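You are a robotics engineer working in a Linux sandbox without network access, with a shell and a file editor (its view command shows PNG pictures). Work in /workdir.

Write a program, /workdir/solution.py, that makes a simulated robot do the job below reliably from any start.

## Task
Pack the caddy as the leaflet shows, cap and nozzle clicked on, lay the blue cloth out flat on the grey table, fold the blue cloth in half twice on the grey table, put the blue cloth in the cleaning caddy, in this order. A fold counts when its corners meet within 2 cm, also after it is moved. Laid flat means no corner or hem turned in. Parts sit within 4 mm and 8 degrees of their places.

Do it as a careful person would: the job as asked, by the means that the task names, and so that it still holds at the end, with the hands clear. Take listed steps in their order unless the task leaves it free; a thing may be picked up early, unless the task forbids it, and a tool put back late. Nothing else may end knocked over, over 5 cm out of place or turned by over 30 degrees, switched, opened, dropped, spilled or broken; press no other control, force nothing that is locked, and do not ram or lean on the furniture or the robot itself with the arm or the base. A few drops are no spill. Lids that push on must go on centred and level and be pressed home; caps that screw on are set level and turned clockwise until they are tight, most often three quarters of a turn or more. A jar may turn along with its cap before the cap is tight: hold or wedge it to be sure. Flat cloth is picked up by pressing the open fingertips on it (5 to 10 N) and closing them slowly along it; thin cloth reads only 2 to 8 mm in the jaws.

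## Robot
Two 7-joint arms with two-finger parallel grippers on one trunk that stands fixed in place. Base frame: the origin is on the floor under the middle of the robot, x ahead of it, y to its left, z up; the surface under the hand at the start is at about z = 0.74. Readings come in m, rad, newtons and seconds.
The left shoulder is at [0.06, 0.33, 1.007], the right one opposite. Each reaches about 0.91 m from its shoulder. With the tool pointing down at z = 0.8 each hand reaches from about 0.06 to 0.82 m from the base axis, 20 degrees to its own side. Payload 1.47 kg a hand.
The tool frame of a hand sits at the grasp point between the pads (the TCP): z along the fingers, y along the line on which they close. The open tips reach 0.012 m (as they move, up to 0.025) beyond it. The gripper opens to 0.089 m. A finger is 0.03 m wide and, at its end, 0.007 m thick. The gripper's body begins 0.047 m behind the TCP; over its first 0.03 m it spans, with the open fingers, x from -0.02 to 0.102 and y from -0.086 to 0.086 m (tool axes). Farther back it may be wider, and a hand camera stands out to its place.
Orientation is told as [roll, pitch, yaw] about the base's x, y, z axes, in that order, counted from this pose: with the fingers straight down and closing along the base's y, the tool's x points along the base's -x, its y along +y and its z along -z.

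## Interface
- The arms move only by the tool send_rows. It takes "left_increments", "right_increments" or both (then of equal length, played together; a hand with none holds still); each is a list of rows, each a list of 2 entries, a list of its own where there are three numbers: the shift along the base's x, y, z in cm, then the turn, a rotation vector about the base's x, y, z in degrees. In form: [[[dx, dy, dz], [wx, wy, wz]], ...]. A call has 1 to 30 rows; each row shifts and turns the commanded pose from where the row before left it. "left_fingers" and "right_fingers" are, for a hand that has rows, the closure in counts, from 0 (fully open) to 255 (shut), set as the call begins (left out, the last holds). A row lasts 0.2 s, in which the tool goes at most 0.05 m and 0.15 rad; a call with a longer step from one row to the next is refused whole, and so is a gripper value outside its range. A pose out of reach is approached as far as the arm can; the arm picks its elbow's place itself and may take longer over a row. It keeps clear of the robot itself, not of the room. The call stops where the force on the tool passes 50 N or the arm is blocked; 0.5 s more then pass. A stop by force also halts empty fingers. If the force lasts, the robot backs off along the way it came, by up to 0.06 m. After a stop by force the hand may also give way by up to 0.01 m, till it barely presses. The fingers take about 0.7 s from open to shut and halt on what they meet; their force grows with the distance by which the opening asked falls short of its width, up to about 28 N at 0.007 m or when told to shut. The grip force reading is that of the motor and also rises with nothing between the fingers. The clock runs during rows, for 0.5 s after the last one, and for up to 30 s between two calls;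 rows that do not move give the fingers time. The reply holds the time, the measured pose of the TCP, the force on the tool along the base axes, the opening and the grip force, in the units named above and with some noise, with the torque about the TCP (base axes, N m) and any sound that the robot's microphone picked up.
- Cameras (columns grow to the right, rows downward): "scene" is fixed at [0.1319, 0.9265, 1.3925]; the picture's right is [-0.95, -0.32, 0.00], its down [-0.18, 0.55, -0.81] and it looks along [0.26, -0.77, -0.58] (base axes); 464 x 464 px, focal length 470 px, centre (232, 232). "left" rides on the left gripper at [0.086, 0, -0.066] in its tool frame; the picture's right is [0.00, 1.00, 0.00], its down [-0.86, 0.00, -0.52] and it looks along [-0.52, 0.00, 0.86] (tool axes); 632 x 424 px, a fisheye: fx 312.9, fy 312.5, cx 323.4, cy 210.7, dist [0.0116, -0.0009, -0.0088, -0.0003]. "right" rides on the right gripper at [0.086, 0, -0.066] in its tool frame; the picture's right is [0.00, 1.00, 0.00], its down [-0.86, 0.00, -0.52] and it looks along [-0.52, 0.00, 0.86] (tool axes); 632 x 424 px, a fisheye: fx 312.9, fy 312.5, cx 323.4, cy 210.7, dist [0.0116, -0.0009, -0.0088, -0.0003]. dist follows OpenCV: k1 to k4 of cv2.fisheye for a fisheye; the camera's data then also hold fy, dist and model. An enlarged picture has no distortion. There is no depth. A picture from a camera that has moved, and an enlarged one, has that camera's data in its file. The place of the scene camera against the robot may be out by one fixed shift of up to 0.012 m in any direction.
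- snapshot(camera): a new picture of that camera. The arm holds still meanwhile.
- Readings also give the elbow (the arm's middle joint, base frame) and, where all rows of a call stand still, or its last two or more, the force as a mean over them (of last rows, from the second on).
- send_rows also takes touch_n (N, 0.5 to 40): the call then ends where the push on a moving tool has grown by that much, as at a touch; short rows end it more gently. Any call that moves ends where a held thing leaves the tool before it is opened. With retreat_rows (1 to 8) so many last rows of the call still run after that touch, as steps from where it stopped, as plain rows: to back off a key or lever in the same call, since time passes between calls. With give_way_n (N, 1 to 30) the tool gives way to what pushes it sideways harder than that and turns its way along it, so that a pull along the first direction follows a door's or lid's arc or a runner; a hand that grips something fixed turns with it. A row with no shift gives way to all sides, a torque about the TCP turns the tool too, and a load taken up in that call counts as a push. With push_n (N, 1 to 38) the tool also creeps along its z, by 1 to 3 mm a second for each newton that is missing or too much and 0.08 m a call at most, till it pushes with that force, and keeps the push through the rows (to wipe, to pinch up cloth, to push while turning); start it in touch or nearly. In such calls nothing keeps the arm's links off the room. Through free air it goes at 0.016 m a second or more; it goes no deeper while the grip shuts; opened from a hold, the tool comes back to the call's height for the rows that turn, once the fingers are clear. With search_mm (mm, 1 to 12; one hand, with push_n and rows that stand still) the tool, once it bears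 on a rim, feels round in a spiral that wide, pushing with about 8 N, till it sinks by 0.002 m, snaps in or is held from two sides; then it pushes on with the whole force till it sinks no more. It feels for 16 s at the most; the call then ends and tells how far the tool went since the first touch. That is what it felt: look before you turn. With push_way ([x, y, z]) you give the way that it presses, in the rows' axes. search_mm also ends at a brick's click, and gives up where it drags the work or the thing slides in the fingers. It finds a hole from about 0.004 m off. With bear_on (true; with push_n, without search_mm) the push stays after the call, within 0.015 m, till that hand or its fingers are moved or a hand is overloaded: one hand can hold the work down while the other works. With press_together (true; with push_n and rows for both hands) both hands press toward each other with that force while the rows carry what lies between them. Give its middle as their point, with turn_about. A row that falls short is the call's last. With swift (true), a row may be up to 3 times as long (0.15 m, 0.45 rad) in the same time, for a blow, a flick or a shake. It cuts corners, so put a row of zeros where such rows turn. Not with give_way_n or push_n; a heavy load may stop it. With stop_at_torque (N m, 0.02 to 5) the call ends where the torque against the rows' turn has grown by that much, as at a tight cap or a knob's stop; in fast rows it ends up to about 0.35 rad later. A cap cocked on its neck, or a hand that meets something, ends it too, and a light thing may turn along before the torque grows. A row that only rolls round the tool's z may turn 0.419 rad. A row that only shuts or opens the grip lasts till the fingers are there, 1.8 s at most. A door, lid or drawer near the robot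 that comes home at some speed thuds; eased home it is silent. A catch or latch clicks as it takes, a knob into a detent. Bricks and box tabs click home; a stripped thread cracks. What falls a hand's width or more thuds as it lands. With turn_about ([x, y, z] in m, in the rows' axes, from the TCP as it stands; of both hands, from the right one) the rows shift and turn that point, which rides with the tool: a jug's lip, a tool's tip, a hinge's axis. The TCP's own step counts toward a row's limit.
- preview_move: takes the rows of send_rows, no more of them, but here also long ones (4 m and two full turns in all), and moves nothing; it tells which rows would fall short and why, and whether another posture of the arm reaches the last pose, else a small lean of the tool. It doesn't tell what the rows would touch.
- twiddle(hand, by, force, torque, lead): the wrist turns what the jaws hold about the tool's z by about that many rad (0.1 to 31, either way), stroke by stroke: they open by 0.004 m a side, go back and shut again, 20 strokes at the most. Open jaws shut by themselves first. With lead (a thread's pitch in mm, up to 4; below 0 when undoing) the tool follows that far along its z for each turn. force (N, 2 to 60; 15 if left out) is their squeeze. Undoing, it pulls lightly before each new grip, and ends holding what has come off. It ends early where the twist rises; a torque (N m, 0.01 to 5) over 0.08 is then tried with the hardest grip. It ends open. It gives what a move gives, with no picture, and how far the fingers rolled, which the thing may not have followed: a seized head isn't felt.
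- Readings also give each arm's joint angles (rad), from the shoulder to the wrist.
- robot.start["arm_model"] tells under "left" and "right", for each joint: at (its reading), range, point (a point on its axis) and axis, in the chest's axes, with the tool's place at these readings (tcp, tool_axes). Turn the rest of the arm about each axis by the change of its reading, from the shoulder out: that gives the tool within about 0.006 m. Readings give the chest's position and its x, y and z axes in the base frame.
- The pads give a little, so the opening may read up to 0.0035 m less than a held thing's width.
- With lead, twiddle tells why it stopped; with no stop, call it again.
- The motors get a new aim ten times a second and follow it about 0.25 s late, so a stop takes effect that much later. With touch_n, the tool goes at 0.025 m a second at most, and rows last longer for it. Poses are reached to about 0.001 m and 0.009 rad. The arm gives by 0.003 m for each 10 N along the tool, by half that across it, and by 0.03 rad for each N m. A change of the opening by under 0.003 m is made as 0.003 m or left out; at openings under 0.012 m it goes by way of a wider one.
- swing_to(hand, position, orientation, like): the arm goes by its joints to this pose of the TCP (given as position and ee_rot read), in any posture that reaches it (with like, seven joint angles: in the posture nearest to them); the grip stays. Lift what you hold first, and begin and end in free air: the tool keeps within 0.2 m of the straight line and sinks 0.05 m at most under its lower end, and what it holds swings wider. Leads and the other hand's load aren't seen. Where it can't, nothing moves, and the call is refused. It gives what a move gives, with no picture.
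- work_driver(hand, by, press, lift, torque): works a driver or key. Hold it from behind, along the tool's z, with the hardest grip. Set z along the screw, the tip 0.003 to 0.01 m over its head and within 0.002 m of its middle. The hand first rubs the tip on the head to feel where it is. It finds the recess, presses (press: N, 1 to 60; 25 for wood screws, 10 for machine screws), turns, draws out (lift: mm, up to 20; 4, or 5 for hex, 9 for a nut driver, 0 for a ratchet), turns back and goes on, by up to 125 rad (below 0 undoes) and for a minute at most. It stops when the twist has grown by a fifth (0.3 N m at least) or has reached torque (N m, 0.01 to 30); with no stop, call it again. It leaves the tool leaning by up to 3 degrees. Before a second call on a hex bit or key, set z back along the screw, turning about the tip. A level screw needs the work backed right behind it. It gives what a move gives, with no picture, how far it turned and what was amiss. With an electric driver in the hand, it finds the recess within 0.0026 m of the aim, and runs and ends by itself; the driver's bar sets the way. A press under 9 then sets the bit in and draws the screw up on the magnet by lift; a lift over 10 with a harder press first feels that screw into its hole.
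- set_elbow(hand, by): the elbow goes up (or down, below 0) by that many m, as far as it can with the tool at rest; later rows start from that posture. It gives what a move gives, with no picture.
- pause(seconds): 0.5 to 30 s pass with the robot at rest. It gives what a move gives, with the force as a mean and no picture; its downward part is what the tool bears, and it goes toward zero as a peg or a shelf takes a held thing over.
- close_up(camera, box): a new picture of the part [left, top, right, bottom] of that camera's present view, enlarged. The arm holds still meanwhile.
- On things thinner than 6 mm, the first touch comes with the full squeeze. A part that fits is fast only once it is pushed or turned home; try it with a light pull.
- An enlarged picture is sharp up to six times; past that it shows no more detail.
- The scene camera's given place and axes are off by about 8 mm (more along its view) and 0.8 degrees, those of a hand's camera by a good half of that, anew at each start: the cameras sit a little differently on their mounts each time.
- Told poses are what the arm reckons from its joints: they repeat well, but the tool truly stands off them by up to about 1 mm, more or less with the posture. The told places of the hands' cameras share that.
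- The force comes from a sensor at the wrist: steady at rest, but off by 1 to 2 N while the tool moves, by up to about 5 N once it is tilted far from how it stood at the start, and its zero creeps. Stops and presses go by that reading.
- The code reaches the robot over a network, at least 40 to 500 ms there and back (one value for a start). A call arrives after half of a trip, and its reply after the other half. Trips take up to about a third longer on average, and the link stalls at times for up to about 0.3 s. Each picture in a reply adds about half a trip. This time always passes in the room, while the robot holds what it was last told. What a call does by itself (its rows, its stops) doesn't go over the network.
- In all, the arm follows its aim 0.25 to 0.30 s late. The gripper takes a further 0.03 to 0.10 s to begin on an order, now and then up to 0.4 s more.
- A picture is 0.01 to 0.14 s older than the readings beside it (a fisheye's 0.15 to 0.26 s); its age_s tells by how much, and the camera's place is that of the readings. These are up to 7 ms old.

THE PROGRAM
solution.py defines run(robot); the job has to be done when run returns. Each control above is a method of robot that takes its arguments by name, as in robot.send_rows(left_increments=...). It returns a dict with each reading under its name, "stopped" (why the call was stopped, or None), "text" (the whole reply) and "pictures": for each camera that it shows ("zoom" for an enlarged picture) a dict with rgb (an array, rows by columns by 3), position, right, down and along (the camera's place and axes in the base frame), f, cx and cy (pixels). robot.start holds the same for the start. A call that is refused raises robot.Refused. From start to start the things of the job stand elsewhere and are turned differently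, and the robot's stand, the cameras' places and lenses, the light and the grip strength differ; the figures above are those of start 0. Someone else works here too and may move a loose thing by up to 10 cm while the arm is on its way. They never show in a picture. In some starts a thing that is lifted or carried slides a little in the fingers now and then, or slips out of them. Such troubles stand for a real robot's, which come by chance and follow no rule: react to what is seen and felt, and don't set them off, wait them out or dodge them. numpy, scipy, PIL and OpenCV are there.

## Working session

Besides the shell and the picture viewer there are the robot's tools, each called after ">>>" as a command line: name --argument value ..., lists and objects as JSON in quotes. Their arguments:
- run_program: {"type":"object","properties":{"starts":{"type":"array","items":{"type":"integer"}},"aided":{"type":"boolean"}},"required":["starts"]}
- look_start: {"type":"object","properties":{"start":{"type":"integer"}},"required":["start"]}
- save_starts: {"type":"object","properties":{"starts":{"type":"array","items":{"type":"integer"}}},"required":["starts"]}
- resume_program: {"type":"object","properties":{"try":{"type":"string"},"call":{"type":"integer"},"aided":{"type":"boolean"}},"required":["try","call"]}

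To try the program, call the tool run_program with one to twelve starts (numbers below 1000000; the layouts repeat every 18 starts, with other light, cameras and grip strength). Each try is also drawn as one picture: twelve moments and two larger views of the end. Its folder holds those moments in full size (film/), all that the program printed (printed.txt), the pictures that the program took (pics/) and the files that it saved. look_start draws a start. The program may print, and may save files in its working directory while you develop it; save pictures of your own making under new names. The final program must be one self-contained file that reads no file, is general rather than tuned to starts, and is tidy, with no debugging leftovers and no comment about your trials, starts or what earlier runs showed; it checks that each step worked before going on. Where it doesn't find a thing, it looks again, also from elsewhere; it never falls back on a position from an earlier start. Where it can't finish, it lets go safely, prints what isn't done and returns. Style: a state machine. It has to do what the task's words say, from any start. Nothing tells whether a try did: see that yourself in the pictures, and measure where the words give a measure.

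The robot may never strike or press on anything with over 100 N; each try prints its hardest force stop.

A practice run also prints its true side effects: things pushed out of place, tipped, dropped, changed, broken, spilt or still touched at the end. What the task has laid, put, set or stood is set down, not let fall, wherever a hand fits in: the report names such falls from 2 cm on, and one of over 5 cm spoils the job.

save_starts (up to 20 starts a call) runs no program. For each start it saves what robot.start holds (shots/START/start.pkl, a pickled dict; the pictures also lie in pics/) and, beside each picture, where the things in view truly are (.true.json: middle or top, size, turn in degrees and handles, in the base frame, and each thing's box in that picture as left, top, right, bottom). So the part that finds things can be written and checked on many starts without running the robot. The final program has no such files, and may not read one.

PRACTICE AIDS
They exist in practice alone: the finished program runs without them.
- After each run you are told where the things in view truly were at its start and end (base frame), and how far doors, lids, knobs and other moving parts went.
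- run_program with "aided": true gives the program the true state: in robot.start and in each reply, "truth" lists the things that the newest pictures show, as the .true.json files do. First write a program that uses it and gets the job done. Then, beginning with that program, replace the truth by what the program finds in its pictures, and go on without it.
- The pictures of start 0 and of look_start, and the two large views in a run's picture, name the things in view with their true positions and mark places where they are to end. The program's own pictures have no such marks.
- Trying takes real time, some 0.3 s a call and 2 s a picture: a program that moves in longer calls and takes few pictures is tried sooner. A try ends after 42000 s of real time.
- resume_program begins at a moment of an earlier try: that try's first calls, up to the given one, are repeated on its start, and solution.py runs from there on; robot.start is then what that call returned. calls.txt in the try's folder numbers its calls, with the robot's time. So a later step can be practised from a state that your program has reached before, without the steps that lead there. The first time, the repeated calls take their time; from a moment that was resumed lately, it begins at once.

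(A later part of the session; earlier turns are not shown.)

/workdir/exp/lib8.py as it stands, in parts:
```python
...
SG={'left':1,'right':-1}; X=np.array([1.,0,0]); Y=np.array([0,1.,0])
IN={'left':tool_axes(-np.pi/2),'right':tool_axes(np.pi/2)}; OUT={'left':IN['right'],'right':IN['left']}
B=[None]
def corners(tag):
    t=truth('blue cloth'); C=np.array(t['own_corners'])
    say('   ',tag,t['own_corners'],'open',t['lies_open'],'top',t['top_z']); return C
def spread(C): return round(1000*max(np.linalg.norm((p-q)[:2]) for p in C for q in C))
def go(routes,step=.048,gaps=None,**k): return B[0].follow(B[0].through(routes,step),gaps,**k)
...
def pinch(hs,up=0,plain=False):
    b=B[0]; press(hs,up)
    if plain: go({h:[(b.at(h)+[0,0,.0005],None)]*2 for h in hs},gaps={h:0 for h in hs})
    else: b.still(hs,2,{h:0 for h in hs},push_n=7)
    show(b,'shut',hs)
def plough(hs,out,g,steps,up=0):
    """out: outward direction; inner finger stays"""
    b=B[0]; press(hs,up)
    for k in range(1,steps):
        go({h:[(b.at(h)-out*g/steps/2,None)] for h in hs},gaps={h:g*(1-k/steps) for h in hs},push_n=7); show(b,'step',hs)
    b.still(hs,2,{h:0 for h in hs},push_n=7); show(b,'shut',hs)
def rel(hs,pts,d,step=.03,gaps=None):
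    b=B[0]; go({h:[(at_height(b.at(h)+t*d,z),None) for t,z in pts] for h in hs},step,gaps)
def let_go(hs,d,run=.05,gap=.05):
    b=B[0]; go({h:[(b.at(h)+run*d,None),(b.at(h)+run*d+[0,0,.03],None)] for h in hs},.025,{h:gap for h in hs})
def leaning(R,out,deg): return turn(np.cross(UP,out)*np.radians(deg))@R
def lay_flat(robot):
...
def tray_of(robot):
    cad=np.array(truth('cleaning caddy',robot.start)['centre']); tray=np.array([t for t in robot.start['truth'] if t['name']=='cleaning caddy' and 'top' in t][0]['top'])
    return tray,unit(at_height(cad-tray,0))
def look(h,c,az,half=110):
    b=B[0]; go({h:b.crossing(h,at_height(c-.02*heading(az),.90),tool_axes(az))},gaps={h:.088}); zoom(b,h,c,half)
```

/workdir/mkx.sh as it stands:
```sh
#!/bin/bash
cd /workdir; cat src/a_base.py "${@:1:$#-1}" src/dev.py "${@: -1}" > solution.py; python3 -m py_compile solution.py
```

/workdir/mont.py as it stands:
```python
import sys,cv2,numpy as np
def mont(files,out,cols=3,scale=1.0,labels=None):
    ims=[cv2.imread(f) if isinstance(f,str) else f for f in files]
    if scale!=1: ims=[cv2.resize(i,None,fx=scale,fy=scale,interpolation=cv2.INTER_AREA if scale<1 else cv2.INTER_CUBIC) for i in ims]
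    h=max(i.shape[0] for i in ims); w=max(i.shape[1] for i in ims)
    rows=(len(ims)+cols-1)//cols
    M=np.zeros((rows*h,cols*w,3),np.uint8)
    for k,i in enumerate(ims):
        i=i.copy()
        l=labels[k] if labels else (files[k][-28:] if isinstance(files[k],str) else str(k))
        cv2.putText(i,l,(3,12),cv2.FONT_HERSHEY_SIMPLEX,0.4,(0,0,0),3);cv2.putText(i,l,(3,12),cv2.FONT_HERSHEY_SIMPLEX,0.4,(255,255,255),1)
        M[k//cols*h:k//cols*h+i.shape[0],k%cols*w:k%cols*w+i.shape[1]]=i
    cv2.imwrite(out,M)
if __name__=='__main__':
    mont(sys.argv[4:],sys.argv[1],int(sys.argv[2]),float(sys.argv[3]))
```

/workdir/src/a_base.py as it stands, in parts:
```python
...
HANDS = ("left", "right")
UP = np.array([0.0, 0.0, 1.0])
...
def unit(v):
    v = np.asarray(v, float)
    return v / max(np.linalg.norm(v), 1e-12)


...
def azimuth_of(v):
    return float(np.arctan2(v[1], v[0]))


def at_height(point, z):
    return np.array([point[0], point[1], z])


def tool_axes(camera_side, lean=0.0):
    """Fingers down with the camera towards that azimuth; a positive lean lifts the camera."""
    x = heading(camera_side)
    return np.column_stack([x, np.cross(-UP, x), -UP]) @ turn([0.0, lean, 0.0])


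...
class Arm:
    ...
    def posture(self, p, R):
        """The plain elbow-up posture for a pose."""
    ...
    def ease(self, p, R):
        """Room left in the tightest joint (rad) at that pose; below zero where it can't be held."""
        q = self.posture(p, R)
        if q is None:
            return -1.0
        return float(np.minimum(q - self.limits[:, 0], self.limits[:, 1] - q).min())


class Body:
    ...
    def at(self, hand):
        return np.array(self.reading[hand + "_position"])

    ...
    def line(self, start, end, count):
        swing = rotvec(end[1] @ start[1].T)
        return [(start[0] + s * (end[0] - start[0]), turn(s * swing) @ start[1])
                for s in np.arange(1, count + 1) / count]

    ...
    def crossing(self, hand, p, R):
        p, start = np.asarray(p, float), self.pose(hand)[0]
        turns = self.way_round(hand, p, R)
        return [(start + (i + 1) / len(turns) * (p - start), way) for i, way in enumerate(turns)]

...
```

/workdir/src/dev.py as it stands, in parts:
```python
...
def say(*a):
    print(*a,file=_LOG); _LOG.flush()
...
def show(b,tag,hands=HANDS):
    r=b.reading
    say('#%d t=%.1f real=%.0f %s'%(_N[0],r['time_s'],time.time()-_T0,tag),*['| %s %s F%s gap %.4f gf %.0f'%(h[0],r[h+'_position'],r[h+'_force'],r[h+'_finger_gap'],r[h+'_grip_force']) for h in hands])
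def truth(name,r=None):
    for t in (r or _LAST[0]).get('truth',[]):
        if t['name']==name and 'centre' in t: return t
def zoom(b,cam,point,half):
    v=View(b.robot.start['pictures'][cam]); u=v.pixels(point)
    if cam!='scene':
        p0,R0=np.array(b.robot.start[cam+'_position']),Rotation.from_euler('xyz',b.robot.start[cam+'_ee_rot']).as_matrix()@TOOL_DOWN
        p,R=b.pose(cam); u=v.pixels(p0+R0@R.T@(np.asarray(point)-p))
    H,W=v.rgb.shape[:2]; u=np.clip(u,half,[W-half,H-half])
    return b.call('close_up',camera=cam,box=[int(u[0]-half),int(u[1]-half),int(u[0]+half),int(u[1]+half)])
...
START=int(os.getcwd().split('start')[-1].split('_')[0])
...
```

```bash
cd /workdir && sed -n '/FLAT/,$p' exp/e6.py | cut -c1-260; ls runs | grep 010 | tr '\n' ' '; sed -n '/FLAT/,/FOLD1/p' runs/010_start7/log.txt | cut -c1-200; python3 mont.py v/m.png 4 0.6 runs/012_start52/pics/*zoom*.png runs/012_start15/pics/*zoom*.png
```

```text
    C=corners('FLAT'); say('sides',[round(float(np.linalg.norm(C[i]-C[(i+1)%4])),3) for i in range(4)])
    # fold 1 far to near
    a=.038; inn=gap/2-off
    e=unit(at_height(C[2]-C[3],0)); n=np.cross(e,UP)
    P={'left':C[3]+.018*e+inn*n,'right':C[2]-.018*e+inn*n}; R={'left':tool_axes(azimuth_of(e)),'right':tool_axes(azimuth_of(-e))}
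    go({h:[(at_height(P[h],.80),R[h])] for h in HANDS}); pinch(HANDS); C=corners('pinched')
    P={h:b.at(h) for h in HANDS}; half=np.linalg.norm(P['left']-P['right'])/2
    def target1(C):
        e2=unit(at_height(C[1]-C[0],0)); o=np.cross(e2,UP); mid=(C[0]+C[1])/2
        return {h:at_height(mid-SG[h]*half*e2-a*o,.766) for h in HANDS},o
    C=arc(P,target1(C)[0],.766); A,o=target1(C); release(A,o,.770)
    go({h:[([.38,yc+SG[h]*.19,.93],None)] for h in HANDS},gaps={h:.085 for h in HANDS})
    for h,i in zip(HANDS,(0,1)): zoom(b,h,C[i]+.05*X,130)
    C=corners('FOLD1'); say('miss1',C[3]-C[0],C[2]-C[1])
    # fold 2 right to left
    def ends(C): 
        A_=(C[1]+C[2])/2; B_=(C[0]+C[3])/2; e=unit(at_height(B_-A_,0)); return A_,B_,e,np.cross(e,UP)
    A_,B_,e,n=ends(C); A_=A_-e*abs((C[1]-C[2])@e)/2
    P={'right':A_+.018*n+inn*e,'left':A_+.140*n+inn*e}; R={'left':tool_axes(azimuth_of(n)),'right':tool_axes(azimuth_of(-n))}
    go({h:b.crossing(h,at_height(P[h],.90)+([.03,.12,0] if h=='left' else [0,0,0]),R[h]) for h in HANDS},gaps={h:gap for h in HANDS})
    go({h:[(at_height(P[h],.84),None),(at_height(P[h],.80),None)] for h in HANDS}); pinch(HANDS,.003); C=corners('pinched')
    P={h:b.at(h) for h in HANDS}
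    def target2(C):
        B_=(C[0]+C[3])/2; sh=(C[1]+C[2])/2-b.at('right')
        return {h:at_height(B_-a*e-(sh@n)*n+(P[h]-P['right']),.766) for h in HANDS}
    C=arc(P,target2(C),.769); release(target2(C),e,.778)
    go({'left':[(b.at('left')+[.02,.08,.12],None)],'right':[(b.at('right')+[0,-.04,.12],None)]},gaps={h:.085 for h in HANDS})
    zoom(b,'right',C[0]+.06*n-.06*e,150)
    C=corners('FOLD2'); say('spread2',round(max(np.linalg.norm((p-q)[:2]) for p in C for q in C),4),'top-bottom',(C[1]+C[2]-C[0]-C[3])/2)
    # carry
    go({'left':[([.42,.33,1.02],None)]})
    c=np.array(truth('blue cloth')['centre']); K=C.mean(0)
    if carry=='spine': g=.05; o=-e; edge=K+.083*n-.166*e
    else: g=.05; o=e; edge=K+.083*n+e*max((C-K)@e)
    say('centre',c-K)
    cad=np.array(truth('cleaning caddy',robot.start)['centre']); tray=np.array([t for t in robot.start['truth'] if t['name']=='cleaning caddy' and 'top' in t][0]['top'])
    holes=unit(at_height(cad-tray,0)); P=edge-(g/2-.008)*o
    best=None
    for side in(1,-1):
        cam=side*np.cross(o,UP); d=side*np.cross(UP,-holes)
        R0,R1=tool_axes(azimuth_of(cam)),tool_axes(azimuth_of(-holes)); arm=b.arms['right']
        score=min(arm.ease(at_height(P,.77),R0),arm.ease(at_height(tray-.16*d,.93),R1),arm.ease(at_height(tray+.1*d,.8),R1))
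        q0,q1=arm.posture(at_height(P,.9),R0),arm.posture(at_height(tray,.9),R1)
        if score>0: score=min(score,.3)-.05*abs(q0[6]-q1[6])+1
        if best is None or score>best[0]: best=(score,R0,R1,d)
    score,R0,R1,d=best; say('entry',d,score); h='right'
    go({h:b.crossing(h,at_height(P,.85),R0)},gaps={h:g}); go({h:[(at_height(P,.81),None)]}); pinch([h],.006); corners('pinched')
    go({h:[(b.at(h)+[0,0,.03],None),(b.at(h)-.07*o+[0,0,.13],None),(b.at(h)-.07*o+[0,0,.25],None)]},.03,{h:0}); show(b,'up',[h]); corners('up')
    zoom(b,'scene',b.at(h)-[0,0,.08],70)
    go({h:b.crossing(h,at_height(tray-.16*d,1.01),R1)},.035)
    go({h:[(at_height(tray-.16*d,.93),None),(at_height(tray-.09*d,.905),None),(at_height(tray+.03*d,.82),None),(at_height(tray+.045*d,.80),None)]},.025); show(b,'in',[h]); corners('in')
    go({h:[(b.at(h)+.03*d,None),(b.at(h)+.035*d+[0,0,.04],None),(b.at(h)+[0,0,.16],None)]},.025,{h:.05})
    b.still([h],2,{h:.088}); zoom(b,h,tray,170); zoom(b,'scene',tray,60)
    C=corners('END'); say('spread3',round(max(np.linalg.norm((p-q)[:2]) for p in C for q in C),4),'centre',np.array(truth('blue cloth')['centre'])-tray)
010_start11 010_start12 010_start15 010_start16 010_start25 010_start27 010_start29 010_start30 010_start33 010_start34 010_start7 010_start9     FLAT [[0.283, 0.126, 0.741], [0.291, -0.216, 0.741], [0.638, -0.235, 0.741], [0.635, 0.115, 0.741]] open 0.97 top 0.749
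sides [0.342, 0.348, 0.35, 0.352]
#16 t=41.0 real=347 pressed | l [0.6215, 0.0961, 0.7655] F[-0.7, 0.5, 7.1] gap 0.0405 gf 1 | r [0.6239, -0.2162, 0.7655] F[-1.2, 0.0, 8.5] gap 0.0409 gf 1
#17 t=42.9 real=372 shut | l [0.6217, 0.0952, 0.7662] F[-0.2, -0.7, 7.0] gap 0.0025 gf 27 | r [0.6244, -0.216, 0.7666] F[0.2, 0.3, 6.2] gap 0.0025 gf 28
    pinched [[0.306, 0.128, 0.741], [0.313, -0.217, 0.741], [0.625, -0.234, 0.741], [0.626, 0.115, 0.74]] open 0.93 top 0.757
#18 t=46.9 real=431 over | l [0.398, 0.1102, 0.8319] F[0.2, -0.2, -0.2] gap 0.0025 gf 28 | r [0.4038, -0.2037, 0.8333] F[0.0, 0.1, -0.1] gap 0.0025 gf 28
    over [[0.298, 0.127, 0.741], [0.319, -0.216, 0.741], [0.404, -0.222, 0.808], [0.405, 0.118, 0.794]] open 0.51 top 0.824
#21 t=50.4 real=484 down | l [0.337, 0.1132, 0.7783] F[0.1, -0.3, 0.0] gap 0.0025 gf 28 | r [0.3564, -0.1975, 0.778] F[-0.1, -0.1, 0.4] gap 0.0025 gf 28
    held [[0.286, 0.132, 0.741], [0.322, -0.211, 0.741], [0.357, -0.215, 0.753], [0.348, 0.121, 0.744]] open 0.5 top 0.769
    FOLD1 [[0.286, 0.132, 0.741], [0.321, -0.211, 0.741], [0.316, -0.217, 0.753], [0.309, 0.124, 0.765]] open 0.5 top 0.765
```

View /workdir/v/m.png

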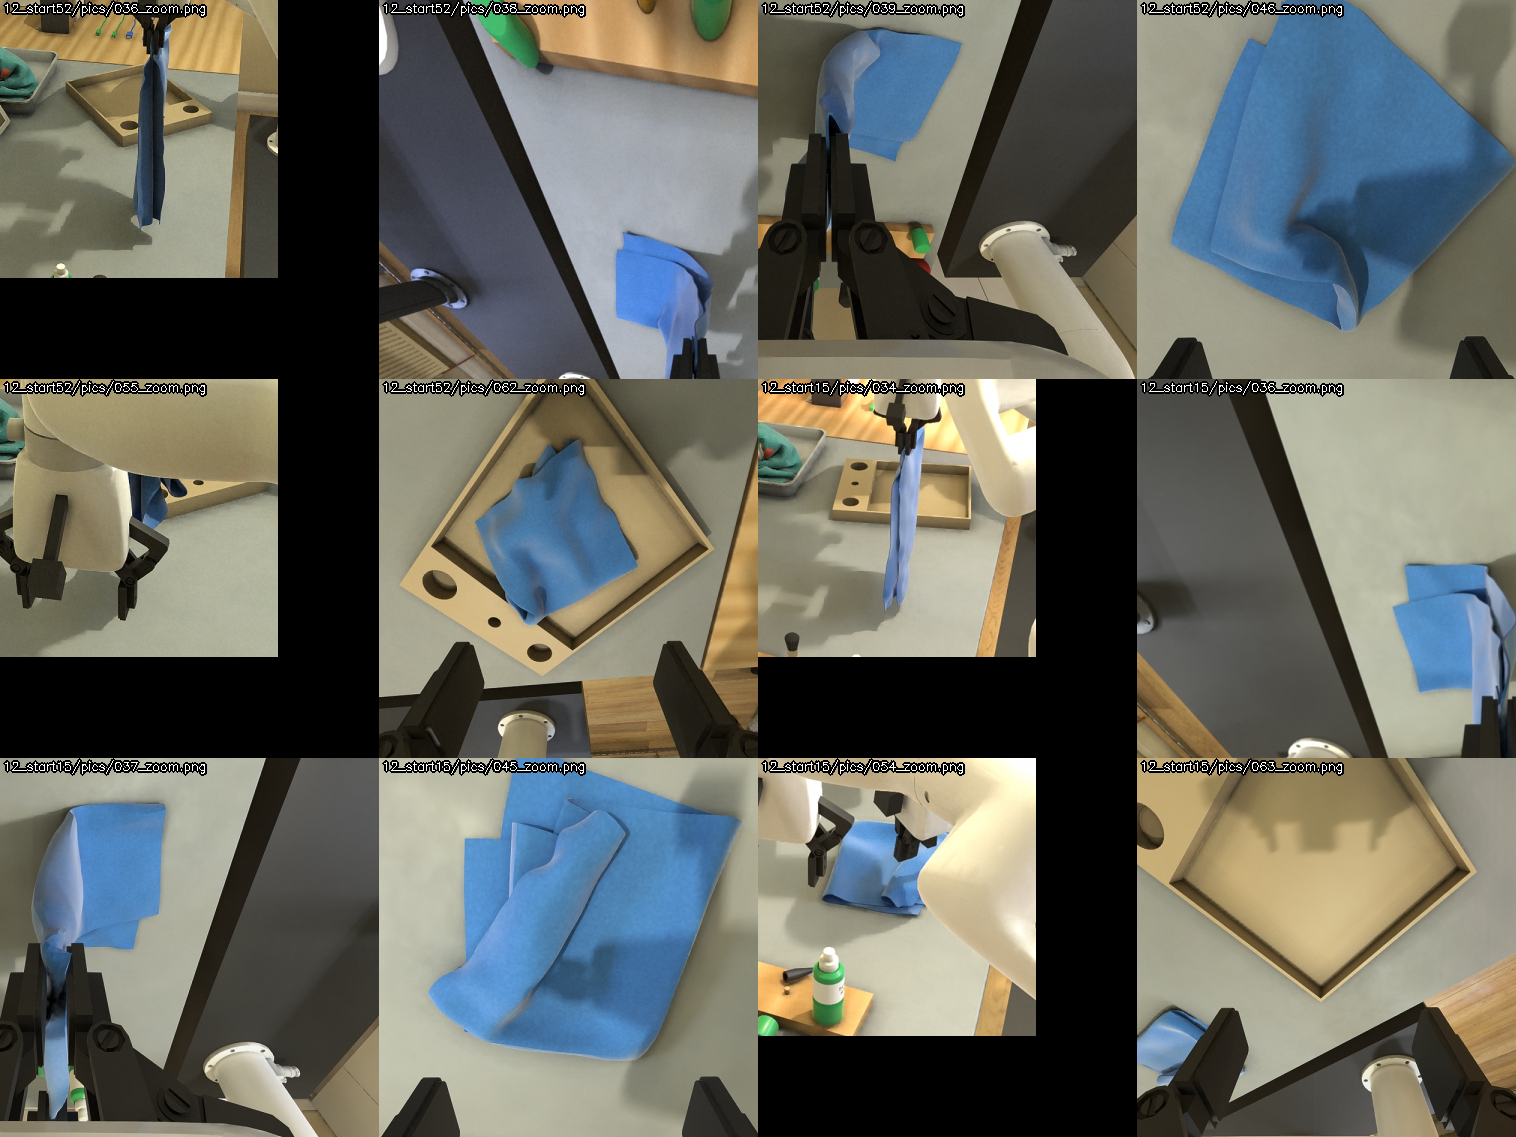

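```bash
cd /workdir
cat >> exp/lib8.py <<'EOF'
def m2_lay(hs,d,z=0.):
    rel(hs,[(.10,.905+z),(.16,.85+z),(.205,.80+z),(.23,.79+z)],d,.025)
def in_line(n,P,R,g):
    b=B[0]
    go({h:[(at_height(b.at(h),.90),None)]+b.crossing(h,[P[h][0],b.at(h)[1]+SG[h]*.03,.92],R[h]) for h in HANDS},gaps={h:g for h in HANDS})
    go({h:[(at_height(P[h],.88),R[h]),(at_height(P[h],.80),None)] for h in HANDS})
def carry(robot,diag,cg,depth=.006):
    b=B[0]; h='right'; C=corners('before carry')
    tray,holes=tray_of(robot); side=np.cross(UP,holes); m=C.mean(0)
    P=m-diag*(cg/2-depth-.015); best=None; arm=b.arms[h]
    for s1 in(1,-1):
        for s2 in(1,-1):
            d=unit(-holes+s2*side); a0=azimuth_of(s1*diag); a1=a0+azimuth_of(d)-azimuth_of(diag)
            R0,R1=tool_axes(a0),tool_axes(a1)
            score=min(arm.ease(at_height(P,.77),R0),arm.ease(at_height(tray-.15*d,1.0),R1),arm.ease(at_height(tray+.14*d,.8),R1))
            if score>0: score=min(score,.3)-.05*abs(arm.posture(at_height(P,.9),R0)[6]-arm.posture(at_height(tray,.9),R1)[6])+1
            if best is None or score>best[0]: best=(score,R0,R1,d,a0)
    score,R0,R1,d,a0=best; say('entry',d,score)
    go({h:b.crossing(h,at_height(P,.85),R0)},gaps={h:cg}); go({h:[(at_height(P,.81),None)]})
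    pinch([h],-.004); corners('pinched')
    go({h:[(b.at(h)+[0,0,.03],None),(at_height(b.at(h)-.08*diag,.91),None),(at_height(b.at(h)-.12*diag,1.04),None)]},.03,{h:0}); show(b,'up',[h]); corners('up')
    go({h:b.crossing(h,at_height(tray-.16*d,1.04),R1)},.035)
    go({h:[(at_height(tray+t*d,z),None) for t,z in[(-.16,1.0),(-.13,.975),(-.07,.94),(.07,.825),(.10,.808)]]},.025); show(b,'in',[h]); corners('in')
    let_go([h],d,.03,.055); go({h:[(b.at(h)+[0,0,.10],None)]})
    go({h:[(at_height(tray,.96),None)]},gaps={h:.088}); zoom(b,h,tray,190)
    C=corners('END'); say('spread3',spread(C),'centre',np.array(truth('blue cloth')['centre'])-tray)
EOF
cat > exp/e9.py <<'EOF'
VAR={9:('C',.005,.02,1,(.045,3,3)),27:('C',.005,.04,1,(.05,4,3)),45:('C',.008,.025,1,(.045,0,3)),
     16:('C',.008,.045,3,(.05,3,1)),34:('C',.003,.03,3,(.045,6,3)),52:('C',.011,.02,1,(.055,3,4)),
     12:('M',.06,1,.0),30:('M',.07,1,0),48:('M',.08,1,0),15:('M',.06,-1,0),33:('M',.07,-1,0),51:('M',.07,-1,.01)}
def flip(P,A,d,zl,target):
    b=B[0]; z0=b.at('left')[2]
    arc=lambda h,s,z:(at_height(P[h]+s*(A[h]-P[h]),z),None)
    go({h:[arc(h,.02,z0+.02),arc(h,.2,z0+.085),arc(h,.5,z0+.115),arc(h,.8,z0+.07)] for h in HANDS},.025,{h:0 for h in HANDS}); show(b,'over')
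    A=target(corners('over'))
    go({h:[(at_height(A[h]-.015*d,zl+.015),None),(at_height(A[h],zl),None)] for h in HANDS},.02); show(b,'down'); corners('held')
def wipe(d,g,hs=HANDS):
    b=B[0]; go({h:[(b.at(h)+.065*d,None),(b.at(h)+.075*d+[0,0,.04],None)] for h in hs},.02,{h:g for h in hs})
def experiment(robot):
    v=VAR[START]; say('layout',START%18,v)
    b,yc,C=lay_flat(robot); a=.038
    if v[0]=='C':
        _,hh,gr,st,(g,lean,steps)=v; gap=.04; inn=gap/2-.005
        e=unit(at_height(C[2]-C[3],0)); n=np.cross(e,UP)
        P={'left':C[3]+.018*e+inn*n,'right':C[2]-.018*e+inn*n}; R={'left':tool_axes(azimuth_of(e)),'right':tool_axes(azimuth_of(-e))}
        go({h:[(at_height(P[h],.80),R[h])] for h in HANDS},gaps={h:gap for h in HANDS}); plough(HANDS,-n,gap,st); C=corners('pinched')
        P={h:b.at(h) for h in HANDS}; half=np.linalg.norm(P['left']-P['right'])/2
        def target1(C):
            mid=(C[0]+C[1])/2; e2=unit(e+unit(at_height(C[1]-C[0],0))); o=np.cross(e2,UP)
            return {h:at_height(mid-SG[h]*half*e2-a*o,.766) for h in HANDS}
        flip(P,target1(C),n,.7655+hh,target1); wipe(n,gr)
        go({h:[([.36,yc+SG[h]*.17,.88],None)] for h in HANDS},gaps={h:.085 for h in HANDS})
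        for h,i in zip(HANDS,(0,1)): zoom(b,h,C[i]+.05*X,130)
        C=corners('FOLD1'); say('miss1',1000*(C[3]-C[0]),1000*(C[2]-C[1]))
        e=unit(at_height(C[0]+C[3]-C[1]-C[2],0)); n=np.cross(e,UP)
        E=C[0]+e*max(0,(C[3]-C[0])@e)+n*max(0,(C[3]-C[0])@n); inn=g/2-.005-.024*np.sin(np.radians(lean))
        P={'right':E+.018*n-inn*e,'left':E+.142*n-inn*e}
        R={'left':leaning(tool_axes(azimuth_of(n)),e,lean),'right':leaning(tool_axes(azimuth_of(-n)),e,lean)}
        C1=C; in_line(n,P,R,g); plough(HANDS,e,g,steps,.002+g/2*np.sin(np.radians(lean))); C=corners('pinched')
        P={h:b.at(h) for h in HANDS}; sh=((C1[0]+C1[3])/2-P['right'])@n
        def target2(C): return {h:at_height((C[1]+C[2])/2+(a+g-.04)*e-sh*n+P[h]-P['right'],.766) for h in HANDS}
        flip(P,target2(C),-e,.7685+hh,target2); wipe(-e,gr+.008); diag=unit(-n-e)
    else:
        _,g,d,off=v
        L,Rr=(C[0]+C[3])/2,(C[1]+C[2])/2; e=unit(at_height(Rr-L,0))
        P={'left':L+.018*e,'right':Rr-.018*e}; R={'left':tool_axes(azimuth_of(e)),'right':tool_axes(azimuth_of(-e))}
        go({h:[(at_height(P[h],.82),R[h])] for h in HANDS},gaps={h:.04 for h in HANDS}); pinch(HANDS,plain=True); corners('pinched')
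        w=np.linalg.norm(b.at('left')-b.at('right'))/2; x0=.25 if d>0 else .56
        go({h:[(at_height(b.at(h),.94),None),([x0,yc+SG[h]*w,.94],IN[h])] for h in HANDS},.03,{h:0 for h in HANDS}); corners('hang')
        m2_lay(HANDS,d*X); let_go(HANDS,d*X)
        C=corners('FOLD1'); say('miss1',1000*(C[3]-C[0]),1000*(C[2]-C[1]))
        e=unit(at_height(C[0]+C[3]-C[1]-C[2],0)); n=np.cross(e,UP); M=C.mean(0); o=d*n
        P={'right':M+(.018 if d>0 else -.142+off)*n,'left':M+(.142 if d>0 else -.018+off)*n}
        R={'left':tool_axes(azimuth_of(n)),'right':tool_axes(azimuth_of(-n))}
        in_line(n,P,R,g); pinch(HANDS,.0); corners('pinched')
        rel(HANDS,[(0,.94),(.15,.945)],e,.03,{h:0 for h in HANDS}); show(b,'hang'); corners('hang')
        m2_lay(HANDS,-e,.005); show(b,'down'); corners('held'); let_go(HANDS,-e); diag=unit(e-o)
    go({'left':[(b.at('left')+[.02,.02,.10],None),([.42,.33,1.02],None)],'right':[(b.at('right')+[0,-.02,.10],None)]},gaps={h:.085 for h in HANDS})
    h='right'; c=np.array(truth('blue cloth')['centre']); look(h,c,np.pi*.8,150)
    C=corners('FOLD2'); say('spread2',spread(C),'left-right',1000*((C[0]+C[3]-C[1]-C[2])/2)[:2],'centre',c-C.mean(0))
    if spread(C)<60: carry(robot,diag,.07+.009*(START//18))
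EOF
./mkx.sh exp/lib8.py exp/e9.py
cat > s2.sh <<'EOF'
#!/bin/bash
r=$1; pat=$2; shift; shift
for s in "$@"; do echo "== $s $(head -1 runs/${r}_start$s/log.txt)"; sed -n '/FLAT/,$p' runs/${r}_start$s/log.txt | grep -E "miss|spread|TEXT|Error|STOP|Exception|$pat" | grep -v "changed by" | sed -E 's/\| ([lr]) \[[^]]*\] F\[[^]]*\]/\1/g; s/real=[0-9]+ //; s/([^0-9])0\./\1./g; s/, / /g; s/\] \[/|/g; s/ +/ /g; s/out of reach approached as far as the arm can//; s/\(1 is at the shoulder\)//' | uniq | cut -c1-150; done
EOF
chmod +x s2.sh
```

```text
(no output)
```

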